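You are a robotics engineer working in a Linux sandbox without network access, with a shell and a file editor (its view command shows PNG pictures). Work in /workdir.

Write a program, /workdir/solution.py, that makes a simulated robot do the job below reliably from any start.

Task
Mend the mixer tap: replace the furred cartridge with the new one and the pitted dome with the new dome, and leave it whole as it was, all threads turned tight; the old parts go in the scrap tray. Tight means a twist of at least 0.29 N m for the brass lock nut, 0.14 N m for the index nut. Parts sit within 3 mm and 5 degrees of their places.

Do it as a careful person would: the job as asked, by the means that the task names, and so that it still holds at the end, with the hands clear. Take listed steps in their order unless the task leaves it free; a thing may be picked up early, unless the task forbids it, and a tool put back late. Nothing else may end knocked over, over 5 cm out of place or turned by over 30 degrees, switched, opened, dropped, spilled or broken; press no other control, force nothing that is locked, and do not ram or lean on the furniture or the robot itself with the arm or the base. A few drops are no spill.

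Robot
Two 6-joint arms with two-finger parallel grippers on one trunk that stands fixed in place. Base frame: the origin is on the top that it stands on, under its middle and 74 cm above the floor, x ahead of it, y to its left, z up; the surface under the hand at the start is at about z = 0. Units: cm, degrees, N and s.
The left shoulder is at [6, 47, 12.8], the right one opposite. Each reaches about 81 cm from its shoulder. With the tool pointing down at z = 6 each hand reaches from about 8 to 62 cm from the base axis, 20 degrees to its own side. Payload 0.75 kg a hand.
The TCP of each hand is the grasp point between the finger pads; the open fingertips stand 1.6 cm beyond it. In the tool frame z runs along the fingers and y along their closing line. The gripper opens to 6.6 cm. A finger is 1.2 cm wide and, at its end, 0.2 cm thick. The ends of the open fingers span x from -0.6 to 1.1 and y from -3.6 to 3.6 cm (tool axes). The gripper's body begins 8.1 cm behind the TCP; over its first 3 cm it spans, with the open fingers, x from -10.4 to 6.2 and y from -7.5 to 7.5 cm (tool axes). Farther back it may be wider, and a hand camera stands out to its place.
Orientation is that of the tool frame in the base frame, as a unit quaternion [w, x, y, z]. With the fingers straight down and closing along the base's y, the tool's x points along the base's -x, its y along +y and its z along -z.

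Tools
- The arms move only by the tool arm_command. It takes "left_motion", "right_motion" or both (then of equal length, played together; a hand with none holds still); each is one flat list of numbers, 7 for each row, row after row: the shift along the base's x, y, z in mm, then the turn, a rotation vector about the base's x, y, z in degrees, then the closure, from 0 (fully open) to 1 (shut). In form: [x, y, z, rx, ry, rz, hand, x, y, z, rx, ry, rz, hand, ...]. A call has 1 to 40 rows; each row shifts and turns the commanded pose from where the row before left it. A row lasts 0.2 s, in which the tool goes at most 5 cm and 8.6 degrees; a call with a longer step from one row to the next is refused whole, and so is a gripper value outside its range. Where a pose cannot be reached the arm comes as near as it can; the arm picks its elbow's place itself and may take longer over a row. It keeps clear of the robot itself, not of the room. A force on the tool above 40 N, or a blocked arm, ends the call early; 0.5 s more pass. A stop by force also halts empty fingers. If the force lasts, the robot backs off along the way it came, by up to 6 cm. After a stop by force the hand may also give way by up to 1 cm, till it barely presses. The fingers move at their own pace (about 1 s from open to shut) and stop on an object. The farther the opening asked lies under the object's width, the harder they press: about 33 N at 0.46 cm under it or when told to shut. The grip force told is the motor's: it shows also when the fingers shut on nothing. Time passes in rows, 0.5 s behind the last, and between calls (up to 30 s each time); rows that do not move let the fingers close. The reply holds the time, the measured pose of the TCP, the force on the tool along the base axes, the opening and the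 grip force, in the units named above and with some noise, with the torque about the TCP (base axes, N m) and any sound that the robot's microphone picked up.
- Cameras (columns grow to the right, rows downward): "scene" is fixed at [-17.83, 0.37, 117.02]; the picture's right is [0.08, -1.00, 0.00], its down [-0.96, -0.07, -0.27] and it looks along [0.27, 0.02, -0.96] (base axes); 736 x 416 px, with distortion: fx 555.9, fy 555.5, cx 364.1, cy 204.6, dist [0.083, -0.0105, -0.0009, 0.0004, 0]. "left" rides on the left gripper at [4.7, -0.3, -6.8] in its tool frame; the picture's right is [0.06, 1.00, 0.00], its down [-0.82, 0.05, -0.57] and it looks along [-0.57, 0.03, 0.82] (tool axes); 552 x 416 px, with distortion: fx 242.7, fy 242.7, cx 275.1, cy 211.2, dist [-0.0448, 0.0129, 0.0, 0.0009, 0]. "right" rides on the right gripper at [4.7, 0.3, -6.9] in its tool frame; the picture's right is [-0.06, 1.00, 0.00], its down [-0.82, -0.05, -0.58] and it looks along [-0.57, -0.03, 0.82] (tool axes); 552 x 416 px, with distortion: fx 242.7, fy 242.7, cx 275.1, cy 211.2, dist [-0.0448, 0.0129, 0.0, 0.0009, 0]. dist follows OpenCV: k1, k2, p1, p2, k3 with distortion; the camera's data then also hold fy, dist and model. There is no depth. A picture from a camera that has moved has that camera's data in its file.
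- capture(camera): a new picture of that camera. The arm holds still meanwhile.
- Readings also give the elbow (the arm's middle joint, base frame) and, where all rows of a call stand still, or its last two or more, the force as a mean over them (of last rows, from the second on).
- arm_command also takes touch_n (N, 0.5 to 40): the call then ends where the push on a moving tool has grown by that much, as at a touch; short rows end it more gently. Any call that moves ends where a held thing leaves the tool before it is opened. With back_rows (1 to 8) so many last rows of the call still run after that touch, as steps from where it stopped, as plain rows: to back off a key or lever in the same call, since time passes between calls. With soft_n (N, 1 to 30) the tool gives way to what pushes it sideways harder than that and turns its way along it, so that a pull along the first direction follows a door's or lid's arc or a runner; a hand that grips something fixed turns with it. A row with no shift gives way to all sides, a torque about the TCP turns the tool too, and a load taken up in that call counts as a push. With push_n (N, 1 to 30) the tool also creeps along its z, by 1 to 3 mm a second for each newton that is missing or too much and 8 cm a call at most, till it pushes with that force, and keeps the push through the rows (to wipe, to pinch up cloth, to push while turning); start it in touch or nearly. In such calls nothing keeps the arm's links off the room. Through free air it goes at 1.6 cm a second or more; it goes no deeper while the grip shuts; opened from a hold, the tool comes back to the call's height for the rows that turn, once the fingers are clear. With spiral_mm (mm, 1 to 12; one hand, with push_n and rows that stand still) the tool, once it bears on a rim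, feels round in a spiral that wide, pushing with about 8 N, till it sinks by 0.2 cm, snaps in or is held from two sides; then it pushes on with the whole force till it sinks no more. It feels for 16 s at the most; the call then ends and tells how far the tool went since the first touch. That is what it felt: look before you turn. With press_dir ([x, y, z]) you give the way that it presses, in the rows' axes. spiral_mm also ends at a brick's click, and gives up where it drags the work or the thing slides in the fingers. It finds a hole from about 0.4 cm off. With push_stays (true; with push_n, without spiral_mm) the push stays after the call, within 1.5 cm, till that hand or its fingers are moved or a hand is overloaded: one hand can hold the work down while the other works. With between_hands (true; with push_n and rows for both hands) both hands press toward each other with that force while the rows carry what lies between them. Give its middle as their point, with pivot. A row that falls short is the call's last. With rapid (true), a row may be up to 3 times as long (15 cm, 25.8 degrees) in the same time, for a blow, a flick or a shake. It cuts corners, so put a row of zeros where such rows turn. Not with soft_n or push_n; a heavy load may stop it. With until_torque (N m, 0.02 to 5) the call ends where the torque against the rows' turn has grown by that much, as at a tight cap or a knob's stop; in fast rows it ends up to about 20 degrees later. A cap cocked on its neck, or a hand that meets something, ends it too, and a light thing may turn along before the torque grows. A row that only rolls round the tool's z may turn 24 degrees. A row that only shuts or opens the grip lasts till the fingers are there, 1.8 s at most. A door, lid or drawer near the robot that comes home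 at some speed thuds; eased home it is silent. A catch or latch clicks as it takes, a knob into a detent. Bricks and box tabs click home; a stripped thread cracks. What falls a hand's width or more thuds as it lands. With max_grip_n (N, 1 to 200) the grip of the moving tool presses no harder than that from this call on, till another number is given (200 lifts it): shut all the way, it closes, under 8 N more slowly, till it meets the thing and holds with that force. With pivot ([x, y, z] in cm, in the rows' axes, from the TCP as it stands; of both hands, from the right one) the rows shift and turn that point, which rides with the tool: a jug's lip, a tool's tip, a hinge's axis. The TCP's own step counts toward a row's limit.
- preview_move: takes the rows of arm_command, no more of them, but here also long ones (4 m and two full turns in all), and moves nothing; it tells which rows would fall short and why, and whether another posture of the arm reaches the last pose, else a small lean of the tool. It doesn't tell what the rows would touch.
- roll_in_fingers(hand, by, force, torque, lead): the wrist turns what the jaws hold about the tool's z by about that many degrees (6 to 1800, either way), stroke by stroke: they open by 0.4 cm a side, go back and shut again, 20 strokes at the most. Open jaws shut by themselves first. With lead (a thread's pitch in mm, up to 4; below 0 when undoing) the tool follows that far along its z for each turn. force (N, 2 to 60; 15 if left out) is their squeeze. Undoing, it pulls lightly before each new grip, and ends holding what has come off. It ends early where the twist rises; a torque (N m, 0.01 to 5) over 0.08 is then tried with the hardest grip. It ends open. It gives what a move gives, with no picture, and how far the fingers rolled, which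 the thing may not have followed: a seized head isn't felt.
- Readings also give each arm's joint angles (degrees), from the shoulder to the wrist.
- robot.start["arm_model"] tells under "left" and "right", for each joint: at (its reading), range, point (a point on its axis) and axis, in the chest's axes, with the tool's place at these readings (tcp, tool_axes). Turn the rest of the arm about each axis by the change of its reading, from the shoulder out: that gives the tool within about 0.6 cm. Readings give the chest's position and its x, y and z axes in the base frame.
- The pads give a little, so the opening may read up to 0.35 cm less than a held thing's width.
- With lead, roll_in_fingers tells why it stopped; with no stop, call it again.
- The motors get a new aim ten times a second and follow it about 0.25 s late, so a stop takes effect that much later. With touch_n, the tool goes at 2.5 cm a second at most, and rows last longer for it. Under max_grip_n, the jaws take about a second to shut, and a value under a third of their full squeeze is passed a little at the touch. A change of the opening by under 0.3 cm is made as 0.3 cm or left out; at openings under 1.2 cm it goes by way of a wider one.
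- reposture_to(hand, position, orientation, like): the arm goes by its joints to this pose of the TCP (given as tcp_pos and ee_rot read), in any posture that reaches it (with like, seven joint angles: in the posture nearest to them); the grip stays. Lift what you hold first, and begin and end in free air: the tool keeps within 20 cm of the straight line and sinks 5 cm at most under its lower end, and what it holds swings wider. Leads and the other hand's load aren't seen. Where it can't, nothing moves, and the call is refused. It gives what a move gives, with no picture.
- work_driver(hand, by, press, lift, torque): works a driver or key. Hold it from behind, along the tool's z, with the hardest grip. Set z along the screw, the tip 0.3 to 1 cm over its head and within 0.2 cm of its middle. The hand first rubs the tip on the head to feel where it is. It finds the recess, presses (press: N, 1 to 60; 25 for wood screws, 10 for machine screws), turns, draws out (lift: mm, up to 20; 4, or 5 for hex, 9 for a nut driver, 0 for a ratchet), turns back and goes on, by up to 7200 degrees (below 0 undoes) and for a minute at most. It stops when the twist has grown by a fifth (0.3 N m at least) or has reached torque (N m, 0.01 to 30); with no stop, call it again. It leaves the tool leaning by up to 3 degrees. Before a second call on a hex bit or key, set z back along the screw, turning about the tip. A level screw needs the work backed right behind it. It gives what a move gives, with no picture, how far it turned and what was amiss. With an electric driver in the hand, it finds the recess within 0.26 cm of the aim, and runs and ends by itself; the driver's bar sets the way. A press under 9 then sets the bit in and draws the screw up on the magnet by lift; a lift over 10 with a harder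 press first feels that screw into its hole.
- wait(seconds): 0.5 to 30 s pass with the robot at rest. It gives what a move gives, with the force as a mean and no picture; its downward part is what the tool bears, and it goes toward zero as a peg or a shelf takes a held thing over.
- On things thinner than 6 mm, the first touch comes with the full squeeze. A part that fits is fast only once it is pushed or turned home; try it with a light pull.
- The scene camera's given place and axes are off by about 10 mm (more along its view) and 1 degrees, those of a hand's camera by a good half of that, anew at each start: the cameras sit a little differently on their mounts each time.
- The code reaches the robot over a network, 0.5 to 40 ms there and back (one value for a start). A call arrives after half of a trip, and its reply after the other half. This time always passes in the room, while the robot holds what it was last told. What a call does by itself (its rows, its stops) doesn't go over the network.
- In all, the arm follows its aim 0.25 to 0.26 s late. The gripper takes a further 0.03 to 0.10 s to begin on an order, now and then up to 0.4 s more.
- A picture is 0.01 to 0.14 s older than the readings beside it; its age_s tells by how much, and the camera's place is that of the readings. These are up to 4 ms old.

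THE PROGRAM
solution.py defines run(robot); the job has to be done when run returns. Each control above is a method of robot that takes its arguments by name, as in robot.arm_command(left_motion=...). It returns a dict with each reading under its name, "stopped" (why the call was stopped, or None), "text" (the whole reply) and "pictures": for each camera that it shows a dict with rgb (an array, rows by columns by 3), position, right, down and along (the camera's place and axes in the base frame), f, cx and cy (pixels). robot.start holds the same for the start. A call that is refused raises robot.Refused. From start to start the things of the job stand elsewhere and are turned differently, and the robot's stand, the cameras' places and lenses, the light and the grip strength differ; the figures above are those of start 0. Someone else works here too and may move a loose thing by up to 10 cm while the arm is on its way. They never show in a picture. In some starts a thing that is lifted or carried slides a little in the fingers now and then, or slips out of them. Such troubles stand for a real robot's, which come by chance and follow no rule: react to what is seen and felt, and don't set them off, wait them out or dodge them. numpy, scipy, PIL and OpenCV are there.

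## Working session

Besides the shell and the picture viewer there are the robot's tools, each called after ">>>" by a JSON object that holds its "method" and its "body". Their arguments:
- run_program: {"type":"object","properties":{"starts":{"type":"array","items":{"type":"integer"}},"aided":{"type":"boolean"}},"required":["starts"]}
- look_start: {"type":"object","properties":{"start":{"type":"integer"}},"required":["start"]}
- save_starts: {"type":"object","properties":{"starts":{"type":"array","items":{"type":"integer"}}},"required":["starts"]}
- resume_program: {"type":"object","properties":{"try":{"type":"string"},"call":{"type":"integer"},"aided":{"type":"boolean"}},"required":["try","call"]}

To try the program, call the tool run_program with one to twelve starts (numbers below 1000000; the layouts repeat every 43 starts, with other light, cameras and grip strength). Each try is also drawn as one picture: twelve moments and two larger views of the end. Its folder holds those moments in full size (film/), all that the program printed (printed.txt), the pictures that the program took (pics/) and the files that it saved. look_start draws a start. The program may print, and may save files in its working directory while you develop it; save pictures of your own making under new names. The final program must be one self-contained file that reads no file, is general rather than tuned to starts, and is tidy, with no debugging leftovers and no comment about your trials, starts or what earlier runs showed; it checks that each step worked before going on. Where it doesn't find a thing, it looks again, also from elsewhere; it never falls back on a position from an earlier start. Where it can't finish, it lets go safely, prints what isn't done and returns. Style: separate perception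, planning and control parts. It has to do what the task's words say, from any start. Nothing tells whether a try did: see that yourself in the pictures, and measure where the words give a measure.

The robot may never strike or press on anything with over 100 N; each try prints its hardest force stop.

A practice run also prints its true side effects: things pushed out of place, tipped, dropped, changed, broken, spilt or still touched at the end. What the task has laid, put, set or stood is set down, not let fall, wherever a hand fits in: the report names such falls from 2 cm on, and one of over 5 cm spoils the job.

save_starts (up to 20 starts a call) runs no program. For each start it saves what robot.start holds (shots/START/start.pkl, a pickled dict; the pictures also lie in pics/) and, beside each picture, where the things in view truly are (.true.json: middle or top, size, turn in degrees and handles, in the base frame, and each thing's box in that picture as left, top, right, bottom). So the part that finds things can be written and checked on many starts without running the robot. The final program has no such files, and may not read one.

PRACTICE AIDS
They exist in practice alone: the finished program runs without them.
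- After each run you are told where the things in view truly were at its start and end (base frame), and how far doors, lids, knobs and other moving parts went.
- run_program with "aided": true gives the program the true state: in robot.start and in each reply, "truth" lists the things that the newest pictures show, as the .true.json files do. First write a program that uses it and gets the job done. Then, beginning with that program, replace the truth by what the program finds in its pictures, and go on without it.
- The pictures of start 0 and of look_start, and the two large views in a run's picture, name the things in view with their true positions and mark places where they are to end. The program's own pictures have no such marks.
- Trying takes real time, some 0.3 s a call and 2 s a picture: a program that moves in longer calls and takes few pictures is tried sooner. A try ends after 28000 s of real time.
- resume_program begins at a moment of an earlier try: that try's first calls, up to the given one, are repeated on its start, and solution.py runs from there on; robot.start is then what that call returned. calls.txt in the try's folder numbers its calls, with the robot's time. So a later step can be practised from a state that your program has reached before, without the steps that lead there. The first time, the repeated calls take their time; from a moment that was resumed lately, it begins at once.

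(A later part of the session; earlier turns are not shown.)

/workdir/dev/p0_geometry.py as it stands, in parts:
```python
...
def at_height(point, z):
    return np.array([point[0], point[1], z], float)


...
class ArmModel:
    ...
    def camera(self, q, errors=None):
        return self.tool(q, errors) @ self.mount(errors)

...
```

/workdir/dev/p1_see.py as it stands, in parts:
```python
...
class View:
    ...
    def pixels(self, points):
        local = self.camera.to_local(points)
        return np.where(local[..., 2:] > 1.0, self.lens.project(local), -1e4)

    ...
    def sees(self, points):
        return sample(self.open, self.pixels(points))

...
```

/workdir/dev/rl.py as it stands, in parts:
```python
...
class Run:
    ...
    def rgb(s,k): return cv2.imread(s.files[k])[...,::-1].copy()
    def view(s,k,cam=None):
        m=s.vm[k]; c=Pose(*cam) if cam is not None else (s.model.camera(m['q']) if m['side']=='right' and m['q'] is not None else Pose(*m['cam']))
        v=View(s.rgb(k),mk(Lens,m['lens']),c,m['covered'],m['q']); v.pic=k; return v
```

```bash
cd /workdir/dev && cat p5_job.py x_dev.py
```

```text
# ======================================================================================
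# The job
# ======================================================================================


class Job:
    TRIES = 5

    def __init__(self, robot):
        self.robot, self.bench = robot, Bench()
        self.right, self.left = Hand(robot, "right", self.bench), Hand(robot, "left", self.bench)
        self.hand = self.right

    def steps(self):
        return [("finding the tap", self.survey),
                ("taking off the index nut", lambda: self.remove(INDEX_NUT, self.park)),
                ("taking off the lever", lambda: self.remove(LEVER, self.park)),
                ("scrapping the pitted dome", lambda: self.remove(OLD_DOME, self.scrap)),
                ("taking off the lock nut", lambda: self.remove(LOCK_NUT, self.park)),
                ("scrapping the furred cartridge", lambda: self.remove(OLD_CARTRIDGE, self.scrap)),
                ("fitting the new cartridge", lambda: self.install(NEW_CARTRIDGE)),
                ("tightening the lock nut", lambda: self.install(LOCK_NUT)),
                ("fitting the new dome", lambda: self.install(NEW_DOME)),
                ("fitting the lever", lambda: self.install(LEVER)),
                ("tightening the index nut", lambda: self.install(INDEX_NUT)),
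                ("checking the scrap tray", self.check_scrap)]

    # --- finding things ---

    def survey(self):
        bench, hand = self.bench, self.right
        if abs(self.left.pose.p[1]) < 38:
            self.left.retreat()
        hand.wake()
        views = []
        for pose in survey_poses(hand.model):
            hand.glide(pose)
            views.append(hand.look())
        middle = standing((28, 0, OLD_DOME.seat))
        domes = [seen for view in views for seen in find(view, OLD_DOME.shape, middle, 24.0, 3.0, count=3)]
        for dome in sorted(domes, key=lambda seen: -seen.score)[:4]:
            close_views = hand.calibrate(standing(at_height(dome.pose.p, 0)), 20.0, INDEX_NUT.shape, INDEX_NUT.seat)
            if close_views:
                break
        else:
            raise Trouble("the tap is not to be seen")
        views += close_views
        self.square_up(views)
        bench.tap = hand.calibration.tap_pose()
        lever = spin(close_views, LEVER.shape, standing(at_height(hand.tap, LEVER.seat)))
        lever = refine(close_views, LEVER.shape, lever, lever, [0.05, 0.05, 0.1, 0, 0, 5])
        bench.lever_heading = heading(lever.R[:, 0])
        for view in views:
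            bench.note(view)
        bench.tray = find_tray(views, hand.chain.shoulder + [20, 17, 0], 32.0)
        for part in (NEW_CARTRIDGE, NEW_DOME):
            seen = max((seen for view in views for seen in self.candidates(view, part)), key=lambda seen: seen.score, default=None)
            if seen:
                bench.loose[part] = seen.pose
            else:
                self.locate(part)

    def square_up(self, views):
        """Turn the calibrated frame so that the foot of the robot's mast lies where it belongs."""
        hand = self.right
        for view in views:
            view.camera = hand.model.camera(view.joints)
        feet = [seen.pose.p for view in views for seen in find(view, MAST_FOOT, standing(MAST_PLACE), 4.0, 0.2, count=1)
                if seen.score > 0.2]
        if feet:
            foot = np.median(feet, 0)
            hand.calibration.swing(heading(MAST_PLACE - hand.chain.shoulder) - heading(foot - hand.chain.shoulder))
        for view in views:
            view.camera = hand.model.camera(view.joints)

    def candidates(self, view, part, near=None, reach=45.0):
        """Sightings of a loose part that don't coincide with anything else that is known."""
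        others = cKDTree(self.bench.things(without=part)[:, :2])
        near = self.bench.tap.p + [0, -15, 0] if near is None else near
        near = standing(at_height(near, TRAY_FLOOR if self.bench.in_tray(near) else 0.0))
        return [seen for seen in find(view, part.shape, near, reach, 0.2)
                if seen.score > Hand.SURE and others.query(seen.pose.p[:2])[0] > 0.5 * part.shape.radius]

    def wider_views(self):
        hand = self.hand
        for pose in survey_poses(hand.model):
            hand.go(pose)
            yield hand.look()
        for turned, side in itertools.product((0, 70, -70), range(0, 360, 90)):
            yield hand.look_at(self.bench.tap.p + level(side + 45) * 13, turned)
        picture = self.robot.capture(camera="scene")["pictures"]["scene"]
        yield View(picture["rgb"], Lens(picture), given_pose(picture))

    def confirm(self, part, near, reach):
        for turned in (0, 70, -70):
            view = self.hand.look_at(near, turned)
            for seen in self.candidates(view, part, near, reach) if view else ():
                self.bench.loose[part] = seen.pose
                return seen.pose
        return None

    def locate(self, part):
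        """Where the loose part stands now: first where it was last seen, then everywhere."""
        last = self.bench.loose.pop(part, None)
        place = self.confirm(part, last.p, 14.0) if last else None
        views = self.wider_views()
        while place is None:
            view = next(views, False)
            if view is False:
                raise Trouble(f"the {part.name} is not to be seen")
            for seen in self.candidates(view, part)[:2] if view else ():
                place = place or self.confirm(part, seen.pose.p, 4.0)
        return place

    def locate_tray(self):
        """Find the tray anew; what stands in it has moved with it."""
        bench, last = self.bench, self.bench.tray
        inside = [part for part, pose in bench.loose.items() if bench.in_tray(pose.p)]
        views = list(filter(None, (self.hand.look_at(last.p, turned) for turned in (30, -30)))) if last else []
        tray = find_tray(views, last.p, 20.0) if views else None
        wider = filter(None, self.wider_views())
        while tray is None:
            views.append(next(wider, None))
            if views[-1] is None:
                raise Trouble("the scrap tray is not to be seen")
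            tray = find_tray(views, self.right.chain.shoulder + [20, 17, 0], 36.0)
        bench.tray = tray
        for part in inside:
            bench.loose[part] = bench.loose[part].shifted(tray.p - last.p)

    # --- moving parts ---

    def use(self, hand):
        """Work with this hand from now on, the other one out of its way."""
        if hand is not self.hand:
            self.hand.retreat()
            self.hand = hand
        if not hand.calibrated:
            hand.wake()
            top = self.bench.mounted[-1] if self.bench.mounted else None
            if not hand.calibrate(self.bench.tap, 0.3, top.shape if top else TAP_BODY, top.seat if top else 0.0):
                raise Trouble(f"the {hand.side} hand doesn't find the tap")

    def plan_pick(self, hand, part, place):
        """The best grasp of a loose part with which this hand can also bring it to the tap."""
        lift_to = self.bench.top + 1.0 + part.grip
        outward = heading(self.bench.tap.p - hand.chain.shoulder)
        at_tap = at_height(self.bench.tap.p + level(outward) * (2.5 if hand is self.left else 0.0), lift_to - 1)
        pitches = [pitch for pitch in (0, 10, -10, 20, -20, 30, -30, 40)
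                   if hand.model.joints_for(hand_pose(at_tap, outward + (150 if pitch < 0 else 0), pitch)) is not None]
        yaws = np.arange(0, 360, 15)
        if part is LEVER:
            yaws = heading(place.R[:, 0]) + np.array([0, 25, -25, 155, -155])
        return choose_grasp(hand.model, self.bench.obstacles(part), place.p + UP * part.grip, hand.opening_for(part),
                            yaws, pitches, lift_to)

    def pick(self, part):
        """Find the loose part and take it, with the right hand unless the left has much more room."""
        self.use(self.right)
        place = self.locate(part)
        hand, grasp = self.right, self.plan_pick(self.right, part, place)
        if grasp is None or grasp.room < 1.0:
            other = self.plan_pick(self.left, part, place)
            if other and (grasp is None or other.room > grasp.room + 0.7):
                hand = self.left
        self.use(hand)
        if hand is self.left:
            place = self.locate(part)
            grasp = self.plan_pick(hand, part, place)
        if grasp is None or grasp.room < 0:
            raise Trouble(f"the fingers can't get at the {part.name}")
        hand.grip(part, place, grasp.pose)
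        hand.carry(part)

    def detach(self, part):
        """Take the topmost part off the tap; returns False if it isn't there."""
        self.use(self.right)
        hand = self.hand
        yaw = hand.outward
        if part in THREADS:
            yaw = hand.stroke_yaw(-1)
        elif part is LEVER:
            yaw = self.bench.lever_heading + (180 if abs(wrap(self.bench.lever_heading - yaw)) > 150 else 0)
        place = hand.grip_on_tap(part, yaw)
        if place is None:
            self.bench.take_off(part)
            self.bench.loose[part] = standing(hand.tap)
            return False
        if part in THREADS and not leans(place):
            hand.unscrew(part)
        elif not hand.rises(max(1.5, TAP_BODY.height + 0.3 - hand.foot[2]), 30.0):
            raise Trouble(f"the {part.name} doesn't come off")
        hand.carry(part)
        return True

    def fetch(self, part):
        if not (part in self.bench.mounted and self.detach(part)):
            self.pick(part)

    def plan_put(self, foot, turned=None):
        """The heading that the held part is to have at `foot`: this one, or the one that leaves most room."""
        hand, part = self.hand, self.hand.part
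        point = foot + UP * np.linalg.norm(hand.hold.p)
        yaws = np.arange(0, 360, 15) if turned is None else [yaw_of(hand.placing(foot, turned))]
        grasp = choose_grasp(hand.model, self.bench.obstacles(), point, min(MAX_OPENING, part.width + 1.2), yaws,
                             [hand.upright_pitch()], point[2] + 3.5)
        if grasp is None:
            raise Trouble(f"the hand can't bring the {part.name} to its place")
        return heading((grasp.pose.R @ hand.hold.R)[:, 0])

    def park(self):
        """Set the held part down on a bare spot."""
        hand, part = self.hand, self.hand.part
        for _ in range(self.TRIES):
            spot = self.bench.parking_spot(part, hand.chain.shoulder)
            if spot is None:
                break
            view = hand.look_at(spot.p)
            if view and spot_is_bare(view, part.shape, spot):
                return hand.set_down(spot.p, self.plan_put(spot.p, heading(spot.R[:, 0]) if part is LEVER else None))
            self.bench.taken_spots.append(spot.p)
        raise Trouble(f"there is no room to put the {part.name} down")

    def scrap(self):
        """Set the held part down in the scrap tray."""
        bench, part = self.bench, self.hand.part
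        self.locate_tray()
        spot = bench.tray_spot(part)
        self.hand.set_down(spot, self.plan_put(spot))
        if not bench.in_tray(bench.loose[part].p, 0.7 * part.shape.radius):
            raise Trouble(f"the {part.name} is not in the tray")

    def mount(self, part):
        """Bring the held part onto the tap and make it fast."""
        hand, bench = self.hand, self.bench
        self.right.heard, self.left.heard = [], []
        hand.lower_onto_tap(self.plan_put(at_height(hand.tap, part.seat), bench.lever_heading if part is LEVER else None))
        bench.put_on(part, hand.foot[2])
        hand.release(hand.opening_for(part))
        if part in THREADS:
            self.tighten(part)
        seated = self.sits(part)
        if part in PUSHES and not seated:
            self.use(self.right)
            self.hand.push_home(part)
            seated = self.sits(part)
        if not seated:
            raise Trouble(f"the {part.name} doesn't sit in its place")

    def tighten(self, part):
        """Grip the nut that rests on its thread squarely, and screw it on."""
        self.hand.rise_from(part)
        self.use(self.right)
        place = self.hand.grip_on_tap(part, self.hand.stroke_yaw(1))
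        if place is None or leans(place) or place.p[2] > FITTINGS[part].deep + 0.3:
            raise Trouble(f"the {part.name} doesn't rest on its thread")
        twist = self.hand.screw_on(part)
        self.bench.proud = 0.0
        print(f"The {part.name} is tightened to about {twist:.2f} N m.")

    def sits(self, part):
        """Whether the part that has just been fitted is seen in its place; the lever must have snapped in, too."""
        hand, bench = self.hand, self.bench
        hand.rise_from(part)
        seen = hand.see_on_tap(part)
        if seen is None or leans(seen):
            raise Trouble(f"the {part.name} doesn't stand upright on the tap")
        rise = seen.p[2] - part.seat
        bench.proud = rise if rise > 0.28 else 0.0
        if part is LEVER and abs(wrap(heading(seen.R[:, 0]) - bench.lever_heading)) > 3.0:
            raise Trouble("the lever doesn't point the way it did")
        return not bench.proud and (part is not LEVER or "snap" in hand.heard)

    def check_scrap(self):
        """See that the old parts are still in the tray."""
        self.use(self.right)
        self.locate_tray()
        for part in (OLD_DOME, OLD_CARTRIDGE):
            if not self.bench.in_tray(self.locate(part).p):
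                self.remove(part, self.scrap)

    # --- steps, each tried again after a mishap ---

    def persist(self, part, finish):
        """Take the part from wherever it is and `finish` with it."""
        for attempt in range(1, self.TRIES + 1):
            try:
                if attempt > 1:
                    self.free_hand()
                self.fetch(part)
                return finish()
            except Trouble as trouble:
                self.note_loss(part)
                if attempt == self.TRIES:
                    raise
                print(f"{str(trouble).capitalize()}; trying again.")

    def note_loss(self, part):
        """A part that has left the fingers is sought below them: on the tap, if that is there."""
        hand, bench = self.hand, self.bench
        if hand.part and not hand.held:
            if np.linalg.norm((hand.foot - hand.tap)[:2]) < 3:
                bench.put_on(hand.part, hand.foot[2])
            else:
                bench.loose[hand.part] = standing(at_height(hand.foot, 0))
            hand.part = None
        if part in bench.mounted:
            bench.proud = Bench.MOST_PROUD

    def free_hand(self):
        """Put down what the hand holds, or let go of what it grips, and rise."""
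        hand = self.hand
        if hand.part:
            self.park()
        else:
            if hand.held:
                hand.slide(hand.pose.shifted(-UP * 2), 3.0)
            hand.release(max(hand.width + 1.2, 4.0))
        above = Pose(at_height(hand.pose.p, max(hand.pose.p[2], hand.carry_height)), hand.pose.R)
        hand.go(hand.model.reaching(above) or above)

    def remove(self, part, put_away):
        self.persist(part, put_away)

    def install(self, part):
        self.persist(part, lambda: self.mount(part))

    def stand_clear(self):
        try:
            self.free_hand()
            self.hand.retreat()
        except Trouble as trouble:
            print(f"The hand could not be brought clear: {trouble}.")


def run(robot):
    job = Job(robot)
    steps = job.steps()
    try:
        while steps:
            steps[0][1]()
            steps.pop(0)
    except (Trouble, robot.Refused) as trouble:
        print(f"Stopped: {trouble}. Not done: {', '.join(name for name, _ in steps)}.")
    job.stand_clear()
    if not steps:
        print("The tap is mended.")


# ---- development harness: logging only ----
import pickle,time,traceback,os,resource
np.set_printoptions(precision=2, suppress=True, linewidth=220)
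LOGF=None; META=[]; DEV=dict(n=0,truth=None,job=None,depth=0,pic=0,t=0)
def log(*a):
    global LOGF
    if LOGF is None: LOGF=open('log.txt','w')
    print('%4d'%DEV['n']+' '*DEV['depth'],*a,file=LOGF); LOGF.flush()
class Spy:
    def __init__(s,robot): s.robot=robot; s.start=robot.start; s.Refused=robot.Refused
    def __getattr__(s,name):
        def f(**kw):
            DEV['n']+=1; r=getattr(s.robot,name)(**kw)
            if name=='capture': DEV['truth']=r.get('truth'); DEV['pic']+=1; return r
            extra=[l for l in r['text'].split('\n') if l and not l.startswith(('t:','left_','right_','chest','right joints allow','left joints allow','stops so far','taken'))]
            if extra: log('TEXT',name,extra)
            DEV['t']=r['t']
            return r
        return f
def fmt(x):
    if isinstance(x,Part): return x.name
    if isinstance(x,Shape): return next((p.name for p in ALLP if p.shape is x),'shape')
    if isinstance(x,Pose): return '%s/%.0f'%(x.p,heading(x.R[:,0])) if x.R[2,2]>0 else '%s/y%.0f/t%.0f'%(x.p,yaw_of(x),np.degrees(np.arccos(min(1,-x.R[2,2]))))
    if isinstance(x,Sighting): return '%s s%.2f'%(fmt(x.pose),x.score)
    if isinstance(x,Grasp): return '%s room %.1f'%(fmt(x.pose),x.room)
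    if isinstance(x,float): return '%.2f'%x
    if isinstance(x,np.ndarray): return str(x) if x.size<=6 and x.ndim==1 else '.'
    if isinstance(x,(list,tuple)): return '['+', '.join(fmt(v) for v in x[:3])+']'
    if isinstance(x,(View,Hand,Job,ArmModel)) or callable(x): return getattr(x,'side','') or '.'
    return str(x)
ALLP=[INDEX_NUT,LEVER,LOCK_NUT,OLD_DOME,NEW_DOME,OLD_CARTRIDGE,NEW_CARTRIDGE]
def truth_of(part):
    for t in DEV['truth'] or []:
        if part.name in t['name'] and 'centre' in t:
            c=np.array([*t['centre'][:2],t['foot_top_z'][0]],float)
            if part is LEVER: c-=level(t['yaw']+270)*3.45
            return c,t['yaw']+270,t['tilt']
def traced(cls,name,enter=False,after=None):
    f=getattr(cls,name)
    def g(*a,**k):
        if enter: log('>',name,*map(fmt,a[1:])); DEV['depth']+=1
        try: r=f(*a,**k)
        except Trouble as e:
            if not getattr(e,'told',0): e.told=1; log('!! TROUBLE in',name,e,'p',DEV['job'].hand.pose.p,'w',DEV['job'].hand.width)
            raise
        finally: DEV['depth']-=enter
        if not enter: log(name,*map(fmt,a[1:]),'->',fmt(r),*(after(a,r) if after else ()))
        return r
    setattr(cls,name,g)
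for n in('survey','remove','install','pick','detach','park','scrap','mount','locate','locate_tray','free_hand','sits','check_scrap'): traced(Job,n,True)
for n in('plan_pick',): traced(Job,n)
for n in('grip','grip_on_tap','set_down','unscrew','screw_on','lower_onto_tap','push_home','calibrate'): traced(Hand,n,True)
def vs(h,part,pose):
    t=truth_of(part)
    if not t or pose is None: return ()
    T=DEV.get('tap'); return ('TRUE',t[0],'tilt',t[2],'err',pose.p-t[0]-(h.tap-T if T is not None else 0))
traced(Hand,'measure',after=lambda a,r:vs(a[0],a[1],r))
traced(Hand,'inspect',after=lambda a,r:(a[0].part.name,'hold',a[0].hold.p,'pitch %.1f'%a[0].upright_pitch(),'s%.2f'%DEV['held'].score,*vs(a[0],a[0].part,a[0].pose@a[0].hold)))
traced(Hand,'slide',after=lambda a,r:('p',a[0].pose.p,'F',a[0].force))
traced(Hand,'close'); traced(Hand,'see_on_tap',after=lambda a,r:('s%.2f'%DEV['ontap'].score,*vs(a[0],a[1],r))); traced(Hand,'_tighten',after=lambda a,r:('z %.2f'%a[0].pose.p[2],np.array(DEV.pop('tw',[])[-22:])))
traced(Calibration,'fit_fingers'); traced(Calibration,'swing')
traced(Calibration,'fit_tap',after=lambda a,r:([len(m[1]) for m in a[0].marks],'q',a[0].quality(),a[0].model.errors,a[0].tap))
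_roll=Hand.roll
def roll(s,a,**k):
    r=_roll(s,a,**k)
    if 0<a<50: DEV.setdefault('tw',[]).append(s.twist)
    return r
Hand.roll=roll
_settle=Hand.settle
def settle(s,g,point=(0,0,0),**k):
    r=_settle(s,g,point,**k)
    if not r: log('settle failed',s.error(g,point))
    return r
Hand.settle=settle
_find,_held,_ontap=find,find_held,find_on_tap
def find_on_tap(view,shape,seat,rise):
    r=DEV['ontap']=_ontap(view,shape,seat,rise); META.append(dict(kind='ontap',pic=view.pic,shape=fmt(shape),near=tuple(seat),reach=rise,cam=tuple(view.camera),res=[(tuple(r.pose),r.score)])); return r
_read=Arm._read
def read(s,r):
    _read(s,r)
    if hasattr(s,'aim'):
        st=[f.name for f in traceback.extract_stack() if f.name not in('g','read','_call','_send','_follow','f','<lambda>')][-4:]
        DEV.setdefault('cf',open('steps.txt','w')) if 'cf' not in DEV else 0
        print(DEV['n'],s.side[0],'/'.join(st),s.pose.p,'j6 %.0f'%s.q[5],'F',s.force,'tw %.2f w %.2f'%(s.twist,s.width),'lag',s.aim-s.q,file=DEV['cf'],flush=True)
Arm._read=read
def find(view,shape,near,reach,*a,**k):
    r=_find(view,shape,near,reach,*a,**k); META.append(dict(kind='find',pic=view.pic,shape=fmt(shape),near=tuple(near),reach=reach,cam=tuple(view.camera),res=[(tuple(x.pose),x.score) for x in r]))
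    if DEV['job'].bench.tap and 'locate' in ''.join(x.name for x in traceback.extract_stack()) or reach in(3.,2.): log('   find',view.pic,fmt(shape),fmt(r))
    return r
def find_held(view,shape,exp):
    r=DEV['held']=_held(view,shape,exp); META.append(dict(kind='held',pic=view.pic,shape=fmt(shape),near=tuple(exp),cam=tuple(view.camera),res=[(tuple(r.pose),r.score)])); return r
_vinit=View.__init__
def vinit(s,rgb,lens,camera,covered=(),joints=None):
    _vinit(s,rgb,lens,camera,covered,joints); s.pic=DEV['pic']; h=DEV['job'].hand
    META.append(dict(kind='view',pic=s.pic,lens=lens.__dict__,cam=tuple(camera),covered=covered,q=joints,side=h.side,w=h.width,tool=tuple(h.pose),errors=h.model.errors.copy(),truth=DEV['truth'],tap=h.tap))
View.__init__=vinit
_survey=Job.survey
def survey(s):
    T={t['name']:t for t in s.robot.start.get('truth',[])}
    _survey(s); b=s.bench
    if 'index nut' in T: DEV['tap']=at_height(T['index nut']['centre'],0)
    log('TAP',fmt(b.tap),'true',DEV.get('tap'),'lever %.1f'%b.lever_heading,'tray',fmt(b.tray),T.get('scrap tray',{}).get('centre'),[(p.name,v.p,T.get(p.name,{}).get('centre')) for p,v in b.loose.items()])
    im=np.zeros((*b.bare.shape,3),np.uint8); im[b.seen]=90; im[b.bare]=(90,160,210); im[b.white&~b.bare]=255; im=cv2.resize(im,None,fx=5,fy=5,interpolation=0)
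    for P,col in((b.clutter(),None),(b.things(),(0,160,0))):
        for x,y,z in P[np.argsort(P[:,2])]: cv2.circle(im,(int((y+72.5)*5),int((x+14.5)*5)),1,col or ((0,0,255) if z>5 else (255,0,0)),-1)
    cv2.imwrite('map.png',im[::-1,::-1])
Job.survey=survey
_jinit=Job.__init__
def jinit(s,robot): _jinit(s,robot); DEV['job']=s
Job.__init__=jinit
_steps=Job.steps
Job.steps=lambda s:_steps(s)[:globals().get('NSTEPS',99)]
_run=run
def run(robot):
    t0=time.time(); c0=time.process_time()
    try: _run(Spy(robot))
    except Exception: log(traceback.format_exc()); raise
    finally:
        log('END t',DEV['t'],'real %.0f cpu %.0f mem %.0f'%(time.time()-t0,time.process_time()-c0,resource.getrusage(resource.RUSAGE_SELF).ru_maxrss/1024))
        h=DEV['job'].right; pickle.dump(dict(meta=META,errors=h.model.errors,tap=h.tap,start={k:v for k,v in robot.start.items()}),open('meta.pkl','wb'))
_lean=find_leaning
def find_leaning(views,shape,seat,rise):
    r=_lean(views,shape,seat,rise); a=r.pose.R[:,2]; part=next(p for p in ALLP if p.shape is shape)
    log('find_leaning',[v.pic for v in views],fmt(r),'tilt %.0f dir %.0f'%(np.degrees(np.arccos(a[2])),heading(a)),'mid',r.pose.to_world(UP*shape.height/2),[(t['centre'],t['tilt']) for t in DEV['truth'] or [] if part.name in t['name']]); return r
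_carry=Hand.carry
def carry(s,part):
    done=DEV.setdefault('dropped',set())
    if part.name in globals().get('DROP',()) and part not in done and part in s.bench.mounted:
        done.add(part); rng=np.random.default_rng(int(os.getcwd().split('start')[-1])*100+ALLP.index(part))
        lo,hi={INDEX_NUT:(1.2,3.2),LEVER:(2,4),OLD_DOME:(3,4.8),LOCK_NUT:(3,4.8),OLD_CARTRIDGE:(3.6,5.2)}[part]
        z=part.seat+rng.uniform(lo,hi); off=level(rng.uniform(0,360))*rng.uniform(0.05,0.15 if part is INDEX_NUT else 0.25)
        s.part=part; s.bench.take_off(part)
        goal=s.pose.shifted(at_height(s.tap+off,z)-s.foot); goal=s.model.reaching(goal)
        s.glide(goal,0.6); s.settle(goal); log('DROP',part.name,'foot',s.foot-s.tap)
        s.open(min(6.6,part.width+1.0)); s.rest(4); raise Trouble('test drop')
    return _carry(s,part)
Hand.carry=carry
_lower=Hand.lower_onto_tap
def lower(s,turned):
    part=s.part; done=DEV.setdefault('dropped2',set())
    if part.name in globals().get('DROP2',()) and part not in done:
        done.add(part); rng=np.random.default_rng(int(os.getcwd().split('start')[-1])*100+50+ALLP.index(part))
        z=FITTINGS[part].entry+rng.uniform(0.2,1.3); off=level(rng.uniform(0,360))*rng.uniform(0.05,0.15 if part is INDEX_NUT else 0.25)
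        above=s.placing(at_height(s.tap,max(FITTINGS[part].entry,s.bench.top)+1.3),turned); s.go(s.model.reaching(above) or above); s.inspect()
        goal=s.placing(at_height(s.tap+off,z),turned); goal=s.model.reaching(goal)
        s.settle(goal,s.hold.p); log('DROP',part.name,'foot',s.foot-s.tap)
        s.open(min(6.6,part.width+1.0)); s.rest(4); raise Trouble('test drop')
    return _lower(s,turned)
Hand.lower_onto_tap=lower
```

```bash
cd /workdir/dev && cat dev.sh mk.sh L G M ed.py rl.py pv.py t8.py; ls ../runs | tail -30
```

```text
#!/bin/bash
cd /workdir/dev; cat p0_geometry.py p1_see.py p2_plan.py p3_arm.py p4_hand.py p5_job.py x_dev.py > ../solution.py; [ -n "$1" ] && echo "$1" >> ../solution.py; python3 -m py_compile ../solution.py; python3 -m pyflakes ../solution.py 2>/dev/null | head
#!/bin/bash
cd /workdir/dev; cat "$@" > ../solution.py; python3 -m py_compile ../solution.py
#!/bin/bash
d=$(ls -d /workdir/runs/* | tail -1); echo $d; cat $d/log.txt
#!/bin/bash
# G n pattern : grep the last n logs
for d in $(ls -d /workdir/runs/* | tail -$1); do echo "== $(basename $d)"; grep -E "$2" $d/log.txt | cut -c1-${3:-260}; done
#!/bin/bash
cd /workdir; python3 dev/mont.py view/b.png ${2:-4} ${3:-0.85} $(ls $(ls -d runs/* | tail -1)/pics/*_right.png | tail -${1:-8})
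def sub(f,*pairs):
    s=open(f).read()
    for a,b in pairs:
        if isinstance(a,tuple):
            i=s.index(a[0]); j=s.index(a[1],i) if a[1] else len(s); s=s[:i]+b+s[j:]
        else:
            assert a in s,(f,a); s=s.replace(a,b)
    open(f,'w').write(s)
from see import *
exec(open('/workdir/dev/p2_plan.py').read())
BYNAME={p.name:p for p in PARTS.values()}
class Run:
    def __init__(s,tag):
        s.dir=sorted(glob.glob(f'/workdir/runs/{tag}*'))[-1]; d=pickle.load(open(s.dir+'/meta.pkl','rb')); s.__dict__.update(d)
        fs=[f for f in glob.glob(s.dir+'/pics/*.png') if not f.split('/')[-1].startswith('000')]
        s.files=[None]+sorted(fs,key=lambda f:int(f.split('/')[-1].split('_')[0]))
        s.vm={m['pic']:m for m in s.meta if m['kind']=='view'}
        s.model=ArmModel(s.start,'right'); s.model.errors=s.errors
    def rgb(s,k): return cv2.imread(s.files[k])[...,::-1].copy()
    def view(s,k,cam=None):
        m=s.vm[k]; c=Pose(*cam) if cam is not None else (s.model.camera(m['q']) if m['side']=='right' and m['q'] is not None else Pose(*m['cam']))
        v=View(s.rgb(k),mk(Lens,m['lens']),c,m['covered'],m['q']); v.pic=k; return v
# pv.py run:pic,pic ... : pictures with the fitted outlines
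from rl import *
import sys
ims=[]
for a in sys.argv[1:]:
    r,ns=a.split(':'); R=Run(r)
    for n in map(int,ns.split(',')):
        im=R.rgb(n)
        if n in R.vm:
          for m in R.meta:
            if m['pic']==n and m['kind']!='view' and m['res'] and m['shape'] in BYNAME:
                v=R.view(n,m['cam']); p=Pose(*m['res'][0][0]); sh=BYNAME[m['shape']].shape
                for x in drawn(v,sh,p)[1]:
                    if 0<=x[0]<im.shape[1]-1 and 0<=x[1]<im.shape[0]-1: im[int(round(x[1])),int(round(x[0]))]=(0,255,0)
                cv2.putText(im,'%s %s %.2f'%(m['kind'],m['shape'],m['res'][0][1]),(5,32),0,0.5,(255,255,0),1)
        im=cv2.resize(im[...,::-1].copy(),(552,416)); cv2.putText(im,r+' %d'%n,(5,15),0,0.5,(0,255,255),1); ims.append(im)
while len(ims)%3: ims.append(ims[0]*0)
cv2.imwrite('/workdir/dev/view/b.png',np.vstack([np.hstack(ims[i:i+3]) for i in range(0,len(ims),3)]))
from rl import *
import sys,time
R=Run(sys.argv[1]); part=[p for n,p in BYNAME.items() if sys.argv[2] in n][0]; z=float(sys.argv[3]); ims=[]
for ks in sys.argv[4:]:
    vs=[R.view(int(k)) for k in ks.split(',')]; t=time.time()
    s=find_leaning(vs,part.shape,standing(at_height(R.tap,z),120))
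    a=s.pose.R[:,2]; print(ks,s.pose.p,'tap',R.tap,'tilt %.1f dir %.0f'%(np.degrees(np.arccos(a[2])),heading(a)),'score %.2f'%s.score,[round(judge(v,part.shape,s.pose),2) for v in vs],'mid',s.pose.to_world(UP*part.shape.height/2),'%.1fs'%(time.time()-t),[t for t in R.vm[vs[0].pic]['truth'] if part.name in t['name']])
    ims.append(np.hstack([overlay(v,part.shape,s.pose,360) for v in vs]))
cv2.imwrite('view/b.png',np.vstack(ims)[...,::-1])
035_start22
035_start24
035_start25
035_start26
036_start24
036_start28
036_start29
036_start31
036_start32
036_start33
036_start34
036_start35
036_start37
036_start38
037_start0
037_start12
037_start20
037_start36
037_start39
037_start40
037_start41
037_start5
038_start0
038_start12
038_start36
038_start39
038_start40
038_start41
038_start44
038_start56
```

```bash
cd /workdir/runs && for d in 02[5-9]_* 03*; do n=$(grep -c "left the fingers" $d/log.txt 2>/dev/null); [ "$n" != "0" ] && echo $d $n && grep -h "TROUBLE.*left the fingers" $d/log.txt | cut -c1-200; done; ls -d 02[5-9]_* 03* | wc -l; cat ../dev/see.py | head -60
```

```text
029_start0 1
 250    !! TROUBLE in unscrew the part left the fingers p [17.37 -4.93 22.12] w 0.0
029_start12 1
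 163    !! TROUBLE in unscrew the part left the fingers p [27.16 -5.67 21.98] w 0.0
030_start12
031_start12
032_start12
033_start1 1
 171    !! TROUBLE in slide the part left the fingers p [24.35 -0.29 25.15] w 0.0
033_start27 1
 772   !! TROUBLE in pick the part left the fingers p [ 40.05 -27.05   4.83] w 0.0
033_start4 1
 135    !! TROUBLE in slide the part left the fingers p [28.79 -5.25 25.39] w 0.0
034_start11 1
 536   !! TROUBLE in pick the part left the fingers p [ 24.57 -13.73   9.07] w 0.0
035_start15 1
 597   !! TROUBLE in pick the part left the fingers p [ 36.87 -22.08   6.5 ] w 0.0
035_start20 1
 429   !! TROUBLE in slide the part left the fingers p [28.9  -4.26 21.12] w 0.0
035_start24 1
 412   !! TROUBLE in slide the part left the fingers p [19.02 -4.91 18.91] w 2.28
036_start31 1
 550   !! TROUBLE in pick the part left the fingers p [ 25.13 -22.75   6.64] w 0.0
037_start36 1
 534    !! TROUBLE in set_down the part left the fingers p [ 45.9  -26.84   5.98] w 1.25
038_start12 1
1206   !! TROUBLE in detach the part left the fingers p [28.96 -5.26 23.38] w 0.0
038_start36 1
 176    !! TROUBLE in set_down the part left the fingers p [ 35.79 -14.96  11.79] w 0.0
77
from lib import *
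exec(open('/workdir/dev/p1_see.py').read())
NAMES=dict(index='index nut',lever='tap lever',nut='lock nut',dome='new dome',olddome='pitted dome',cart='new cartridge',oldcart='furred cartridge')
def view_of(p,m): return View(p['rgb'],m.lens,p['cam'],finger_shadows(m.lens,m.mount(),p['w']))
def overlay(v,shape,pose,size=420,col=(0,255,255)):
    _,px,n=drawn(v,shape,pose); lo,hi=px.min(0),px.max(0); c=(lo+hi)/2; s=size/((hi-lo).max()*1.25+6)
    M=np.array([[s,0,size/2-s*c[0]],[0,s,size/2-s*c[1]]]); im=cv2.warpAffine(np.clip(v.rgb*(.6+.4/255*v.open[...,None])*1.15,0,255).astype(np.uint8),M,(size,size),flags=cv2.INTER_CUBIC)
    for q in px@M[:,:2].T+M[:,2]: cv2.circle(im,(int(q[0]*8),int(q[1]*8)),9,col,-1,cv2.LINE_AA,3)
    return im
def true_pose(p,X,key):
    for t in p['truth'] or []:
        if NAMES[key] in t['name']:
            s=np.array([6,-47,0.]); a=heading(X['tap']-s)-heading(np.array([19,-5,0])-s); c=np.array([*t['centre'][:2],t['foot_top_z'][0]],float); yaw=t['yaw']+270
            if key=='lever': c-=level(yaw)*3.45
            return Pose(turn(UP*a)@(c-s)+s,turn(UP*(yaw+a)))
PARTS=dict(index=INDEX_NUT,lever=LEVER,nut=LOCK_NUT,dome=NEW_DOME,olddome=OLD_DOME,cart=NEW_CARTRIDGE,oldcart=OLD_CARTRIDGE)
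SHAPES={k:p.shape for k,p in PARTS.items()}grep: 030_start12/log.txt: No such file or directory
grep: 031_start12/log.txt: No such file or directory
grep: 032_start12/log.txt: No such file or directory
```

```bash
cd /workdir/dev && cat > t10.py <<'EOF'
# crops around the true place of a part in all pictures of a run after pic k
from rl import *
import sys
ims=[]
for a in sys.argv[1:]:
    tag,name,k0=a.split(':'); R=Run(tag); c=[]
    for k,m in R.vm.items():
        if k<int(k0) or m['side']!='right' or m['q'] is None: continue
        t=[t for t in m['truth'] or [] if name in t['name'] and t['centre'][2]<8]
        if not t: continue
        T=[t for t in R.start['truth'] if t['name']=='index nut'][0]
        p=np.array(t[0]['centre'],float)+at_height(R.tap-np.array(T['centre']),0)
        v=R.view(k); px=v.pixels(p[None])[0]; d=np.linalg.norm(v.camera.p-p)
        if v.sees(p[None])[0]>0.5: c.append((d,k,px,t[0]))
    for d,k,px,t in sorted(c,key=lambda x:x[0])[:4]:
        s=360/(242/d*(14 if 'cart' in name else 7)); M=np.array([[s,0,180-s*px[0]],[0,s,180-s*px[1]]])
        im=cv2.warpAffine(R.rgb(k),M,(360,360),flags=cv2.INTER_CUBIC); cv2.putText(im,'%s %d d%.0f t%.0f'%(tag,k,d,t['tilt']),(4,14),0,0.45,(255,255,0),1); ims.append(im)
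while len(ims)%4: ims.append(ims[0]*0)
cv2.imwrite('view/b.png',np.vstack([np.hstack(ims[i:i+4]) for i in range(0,len(ims),4)])[...,::-1])
EOF
python3 t10.py 038_start36:index:24 037_start12:index:20 037_start39:index:20 037_start40:furred:20
```

```text
(no output)
```

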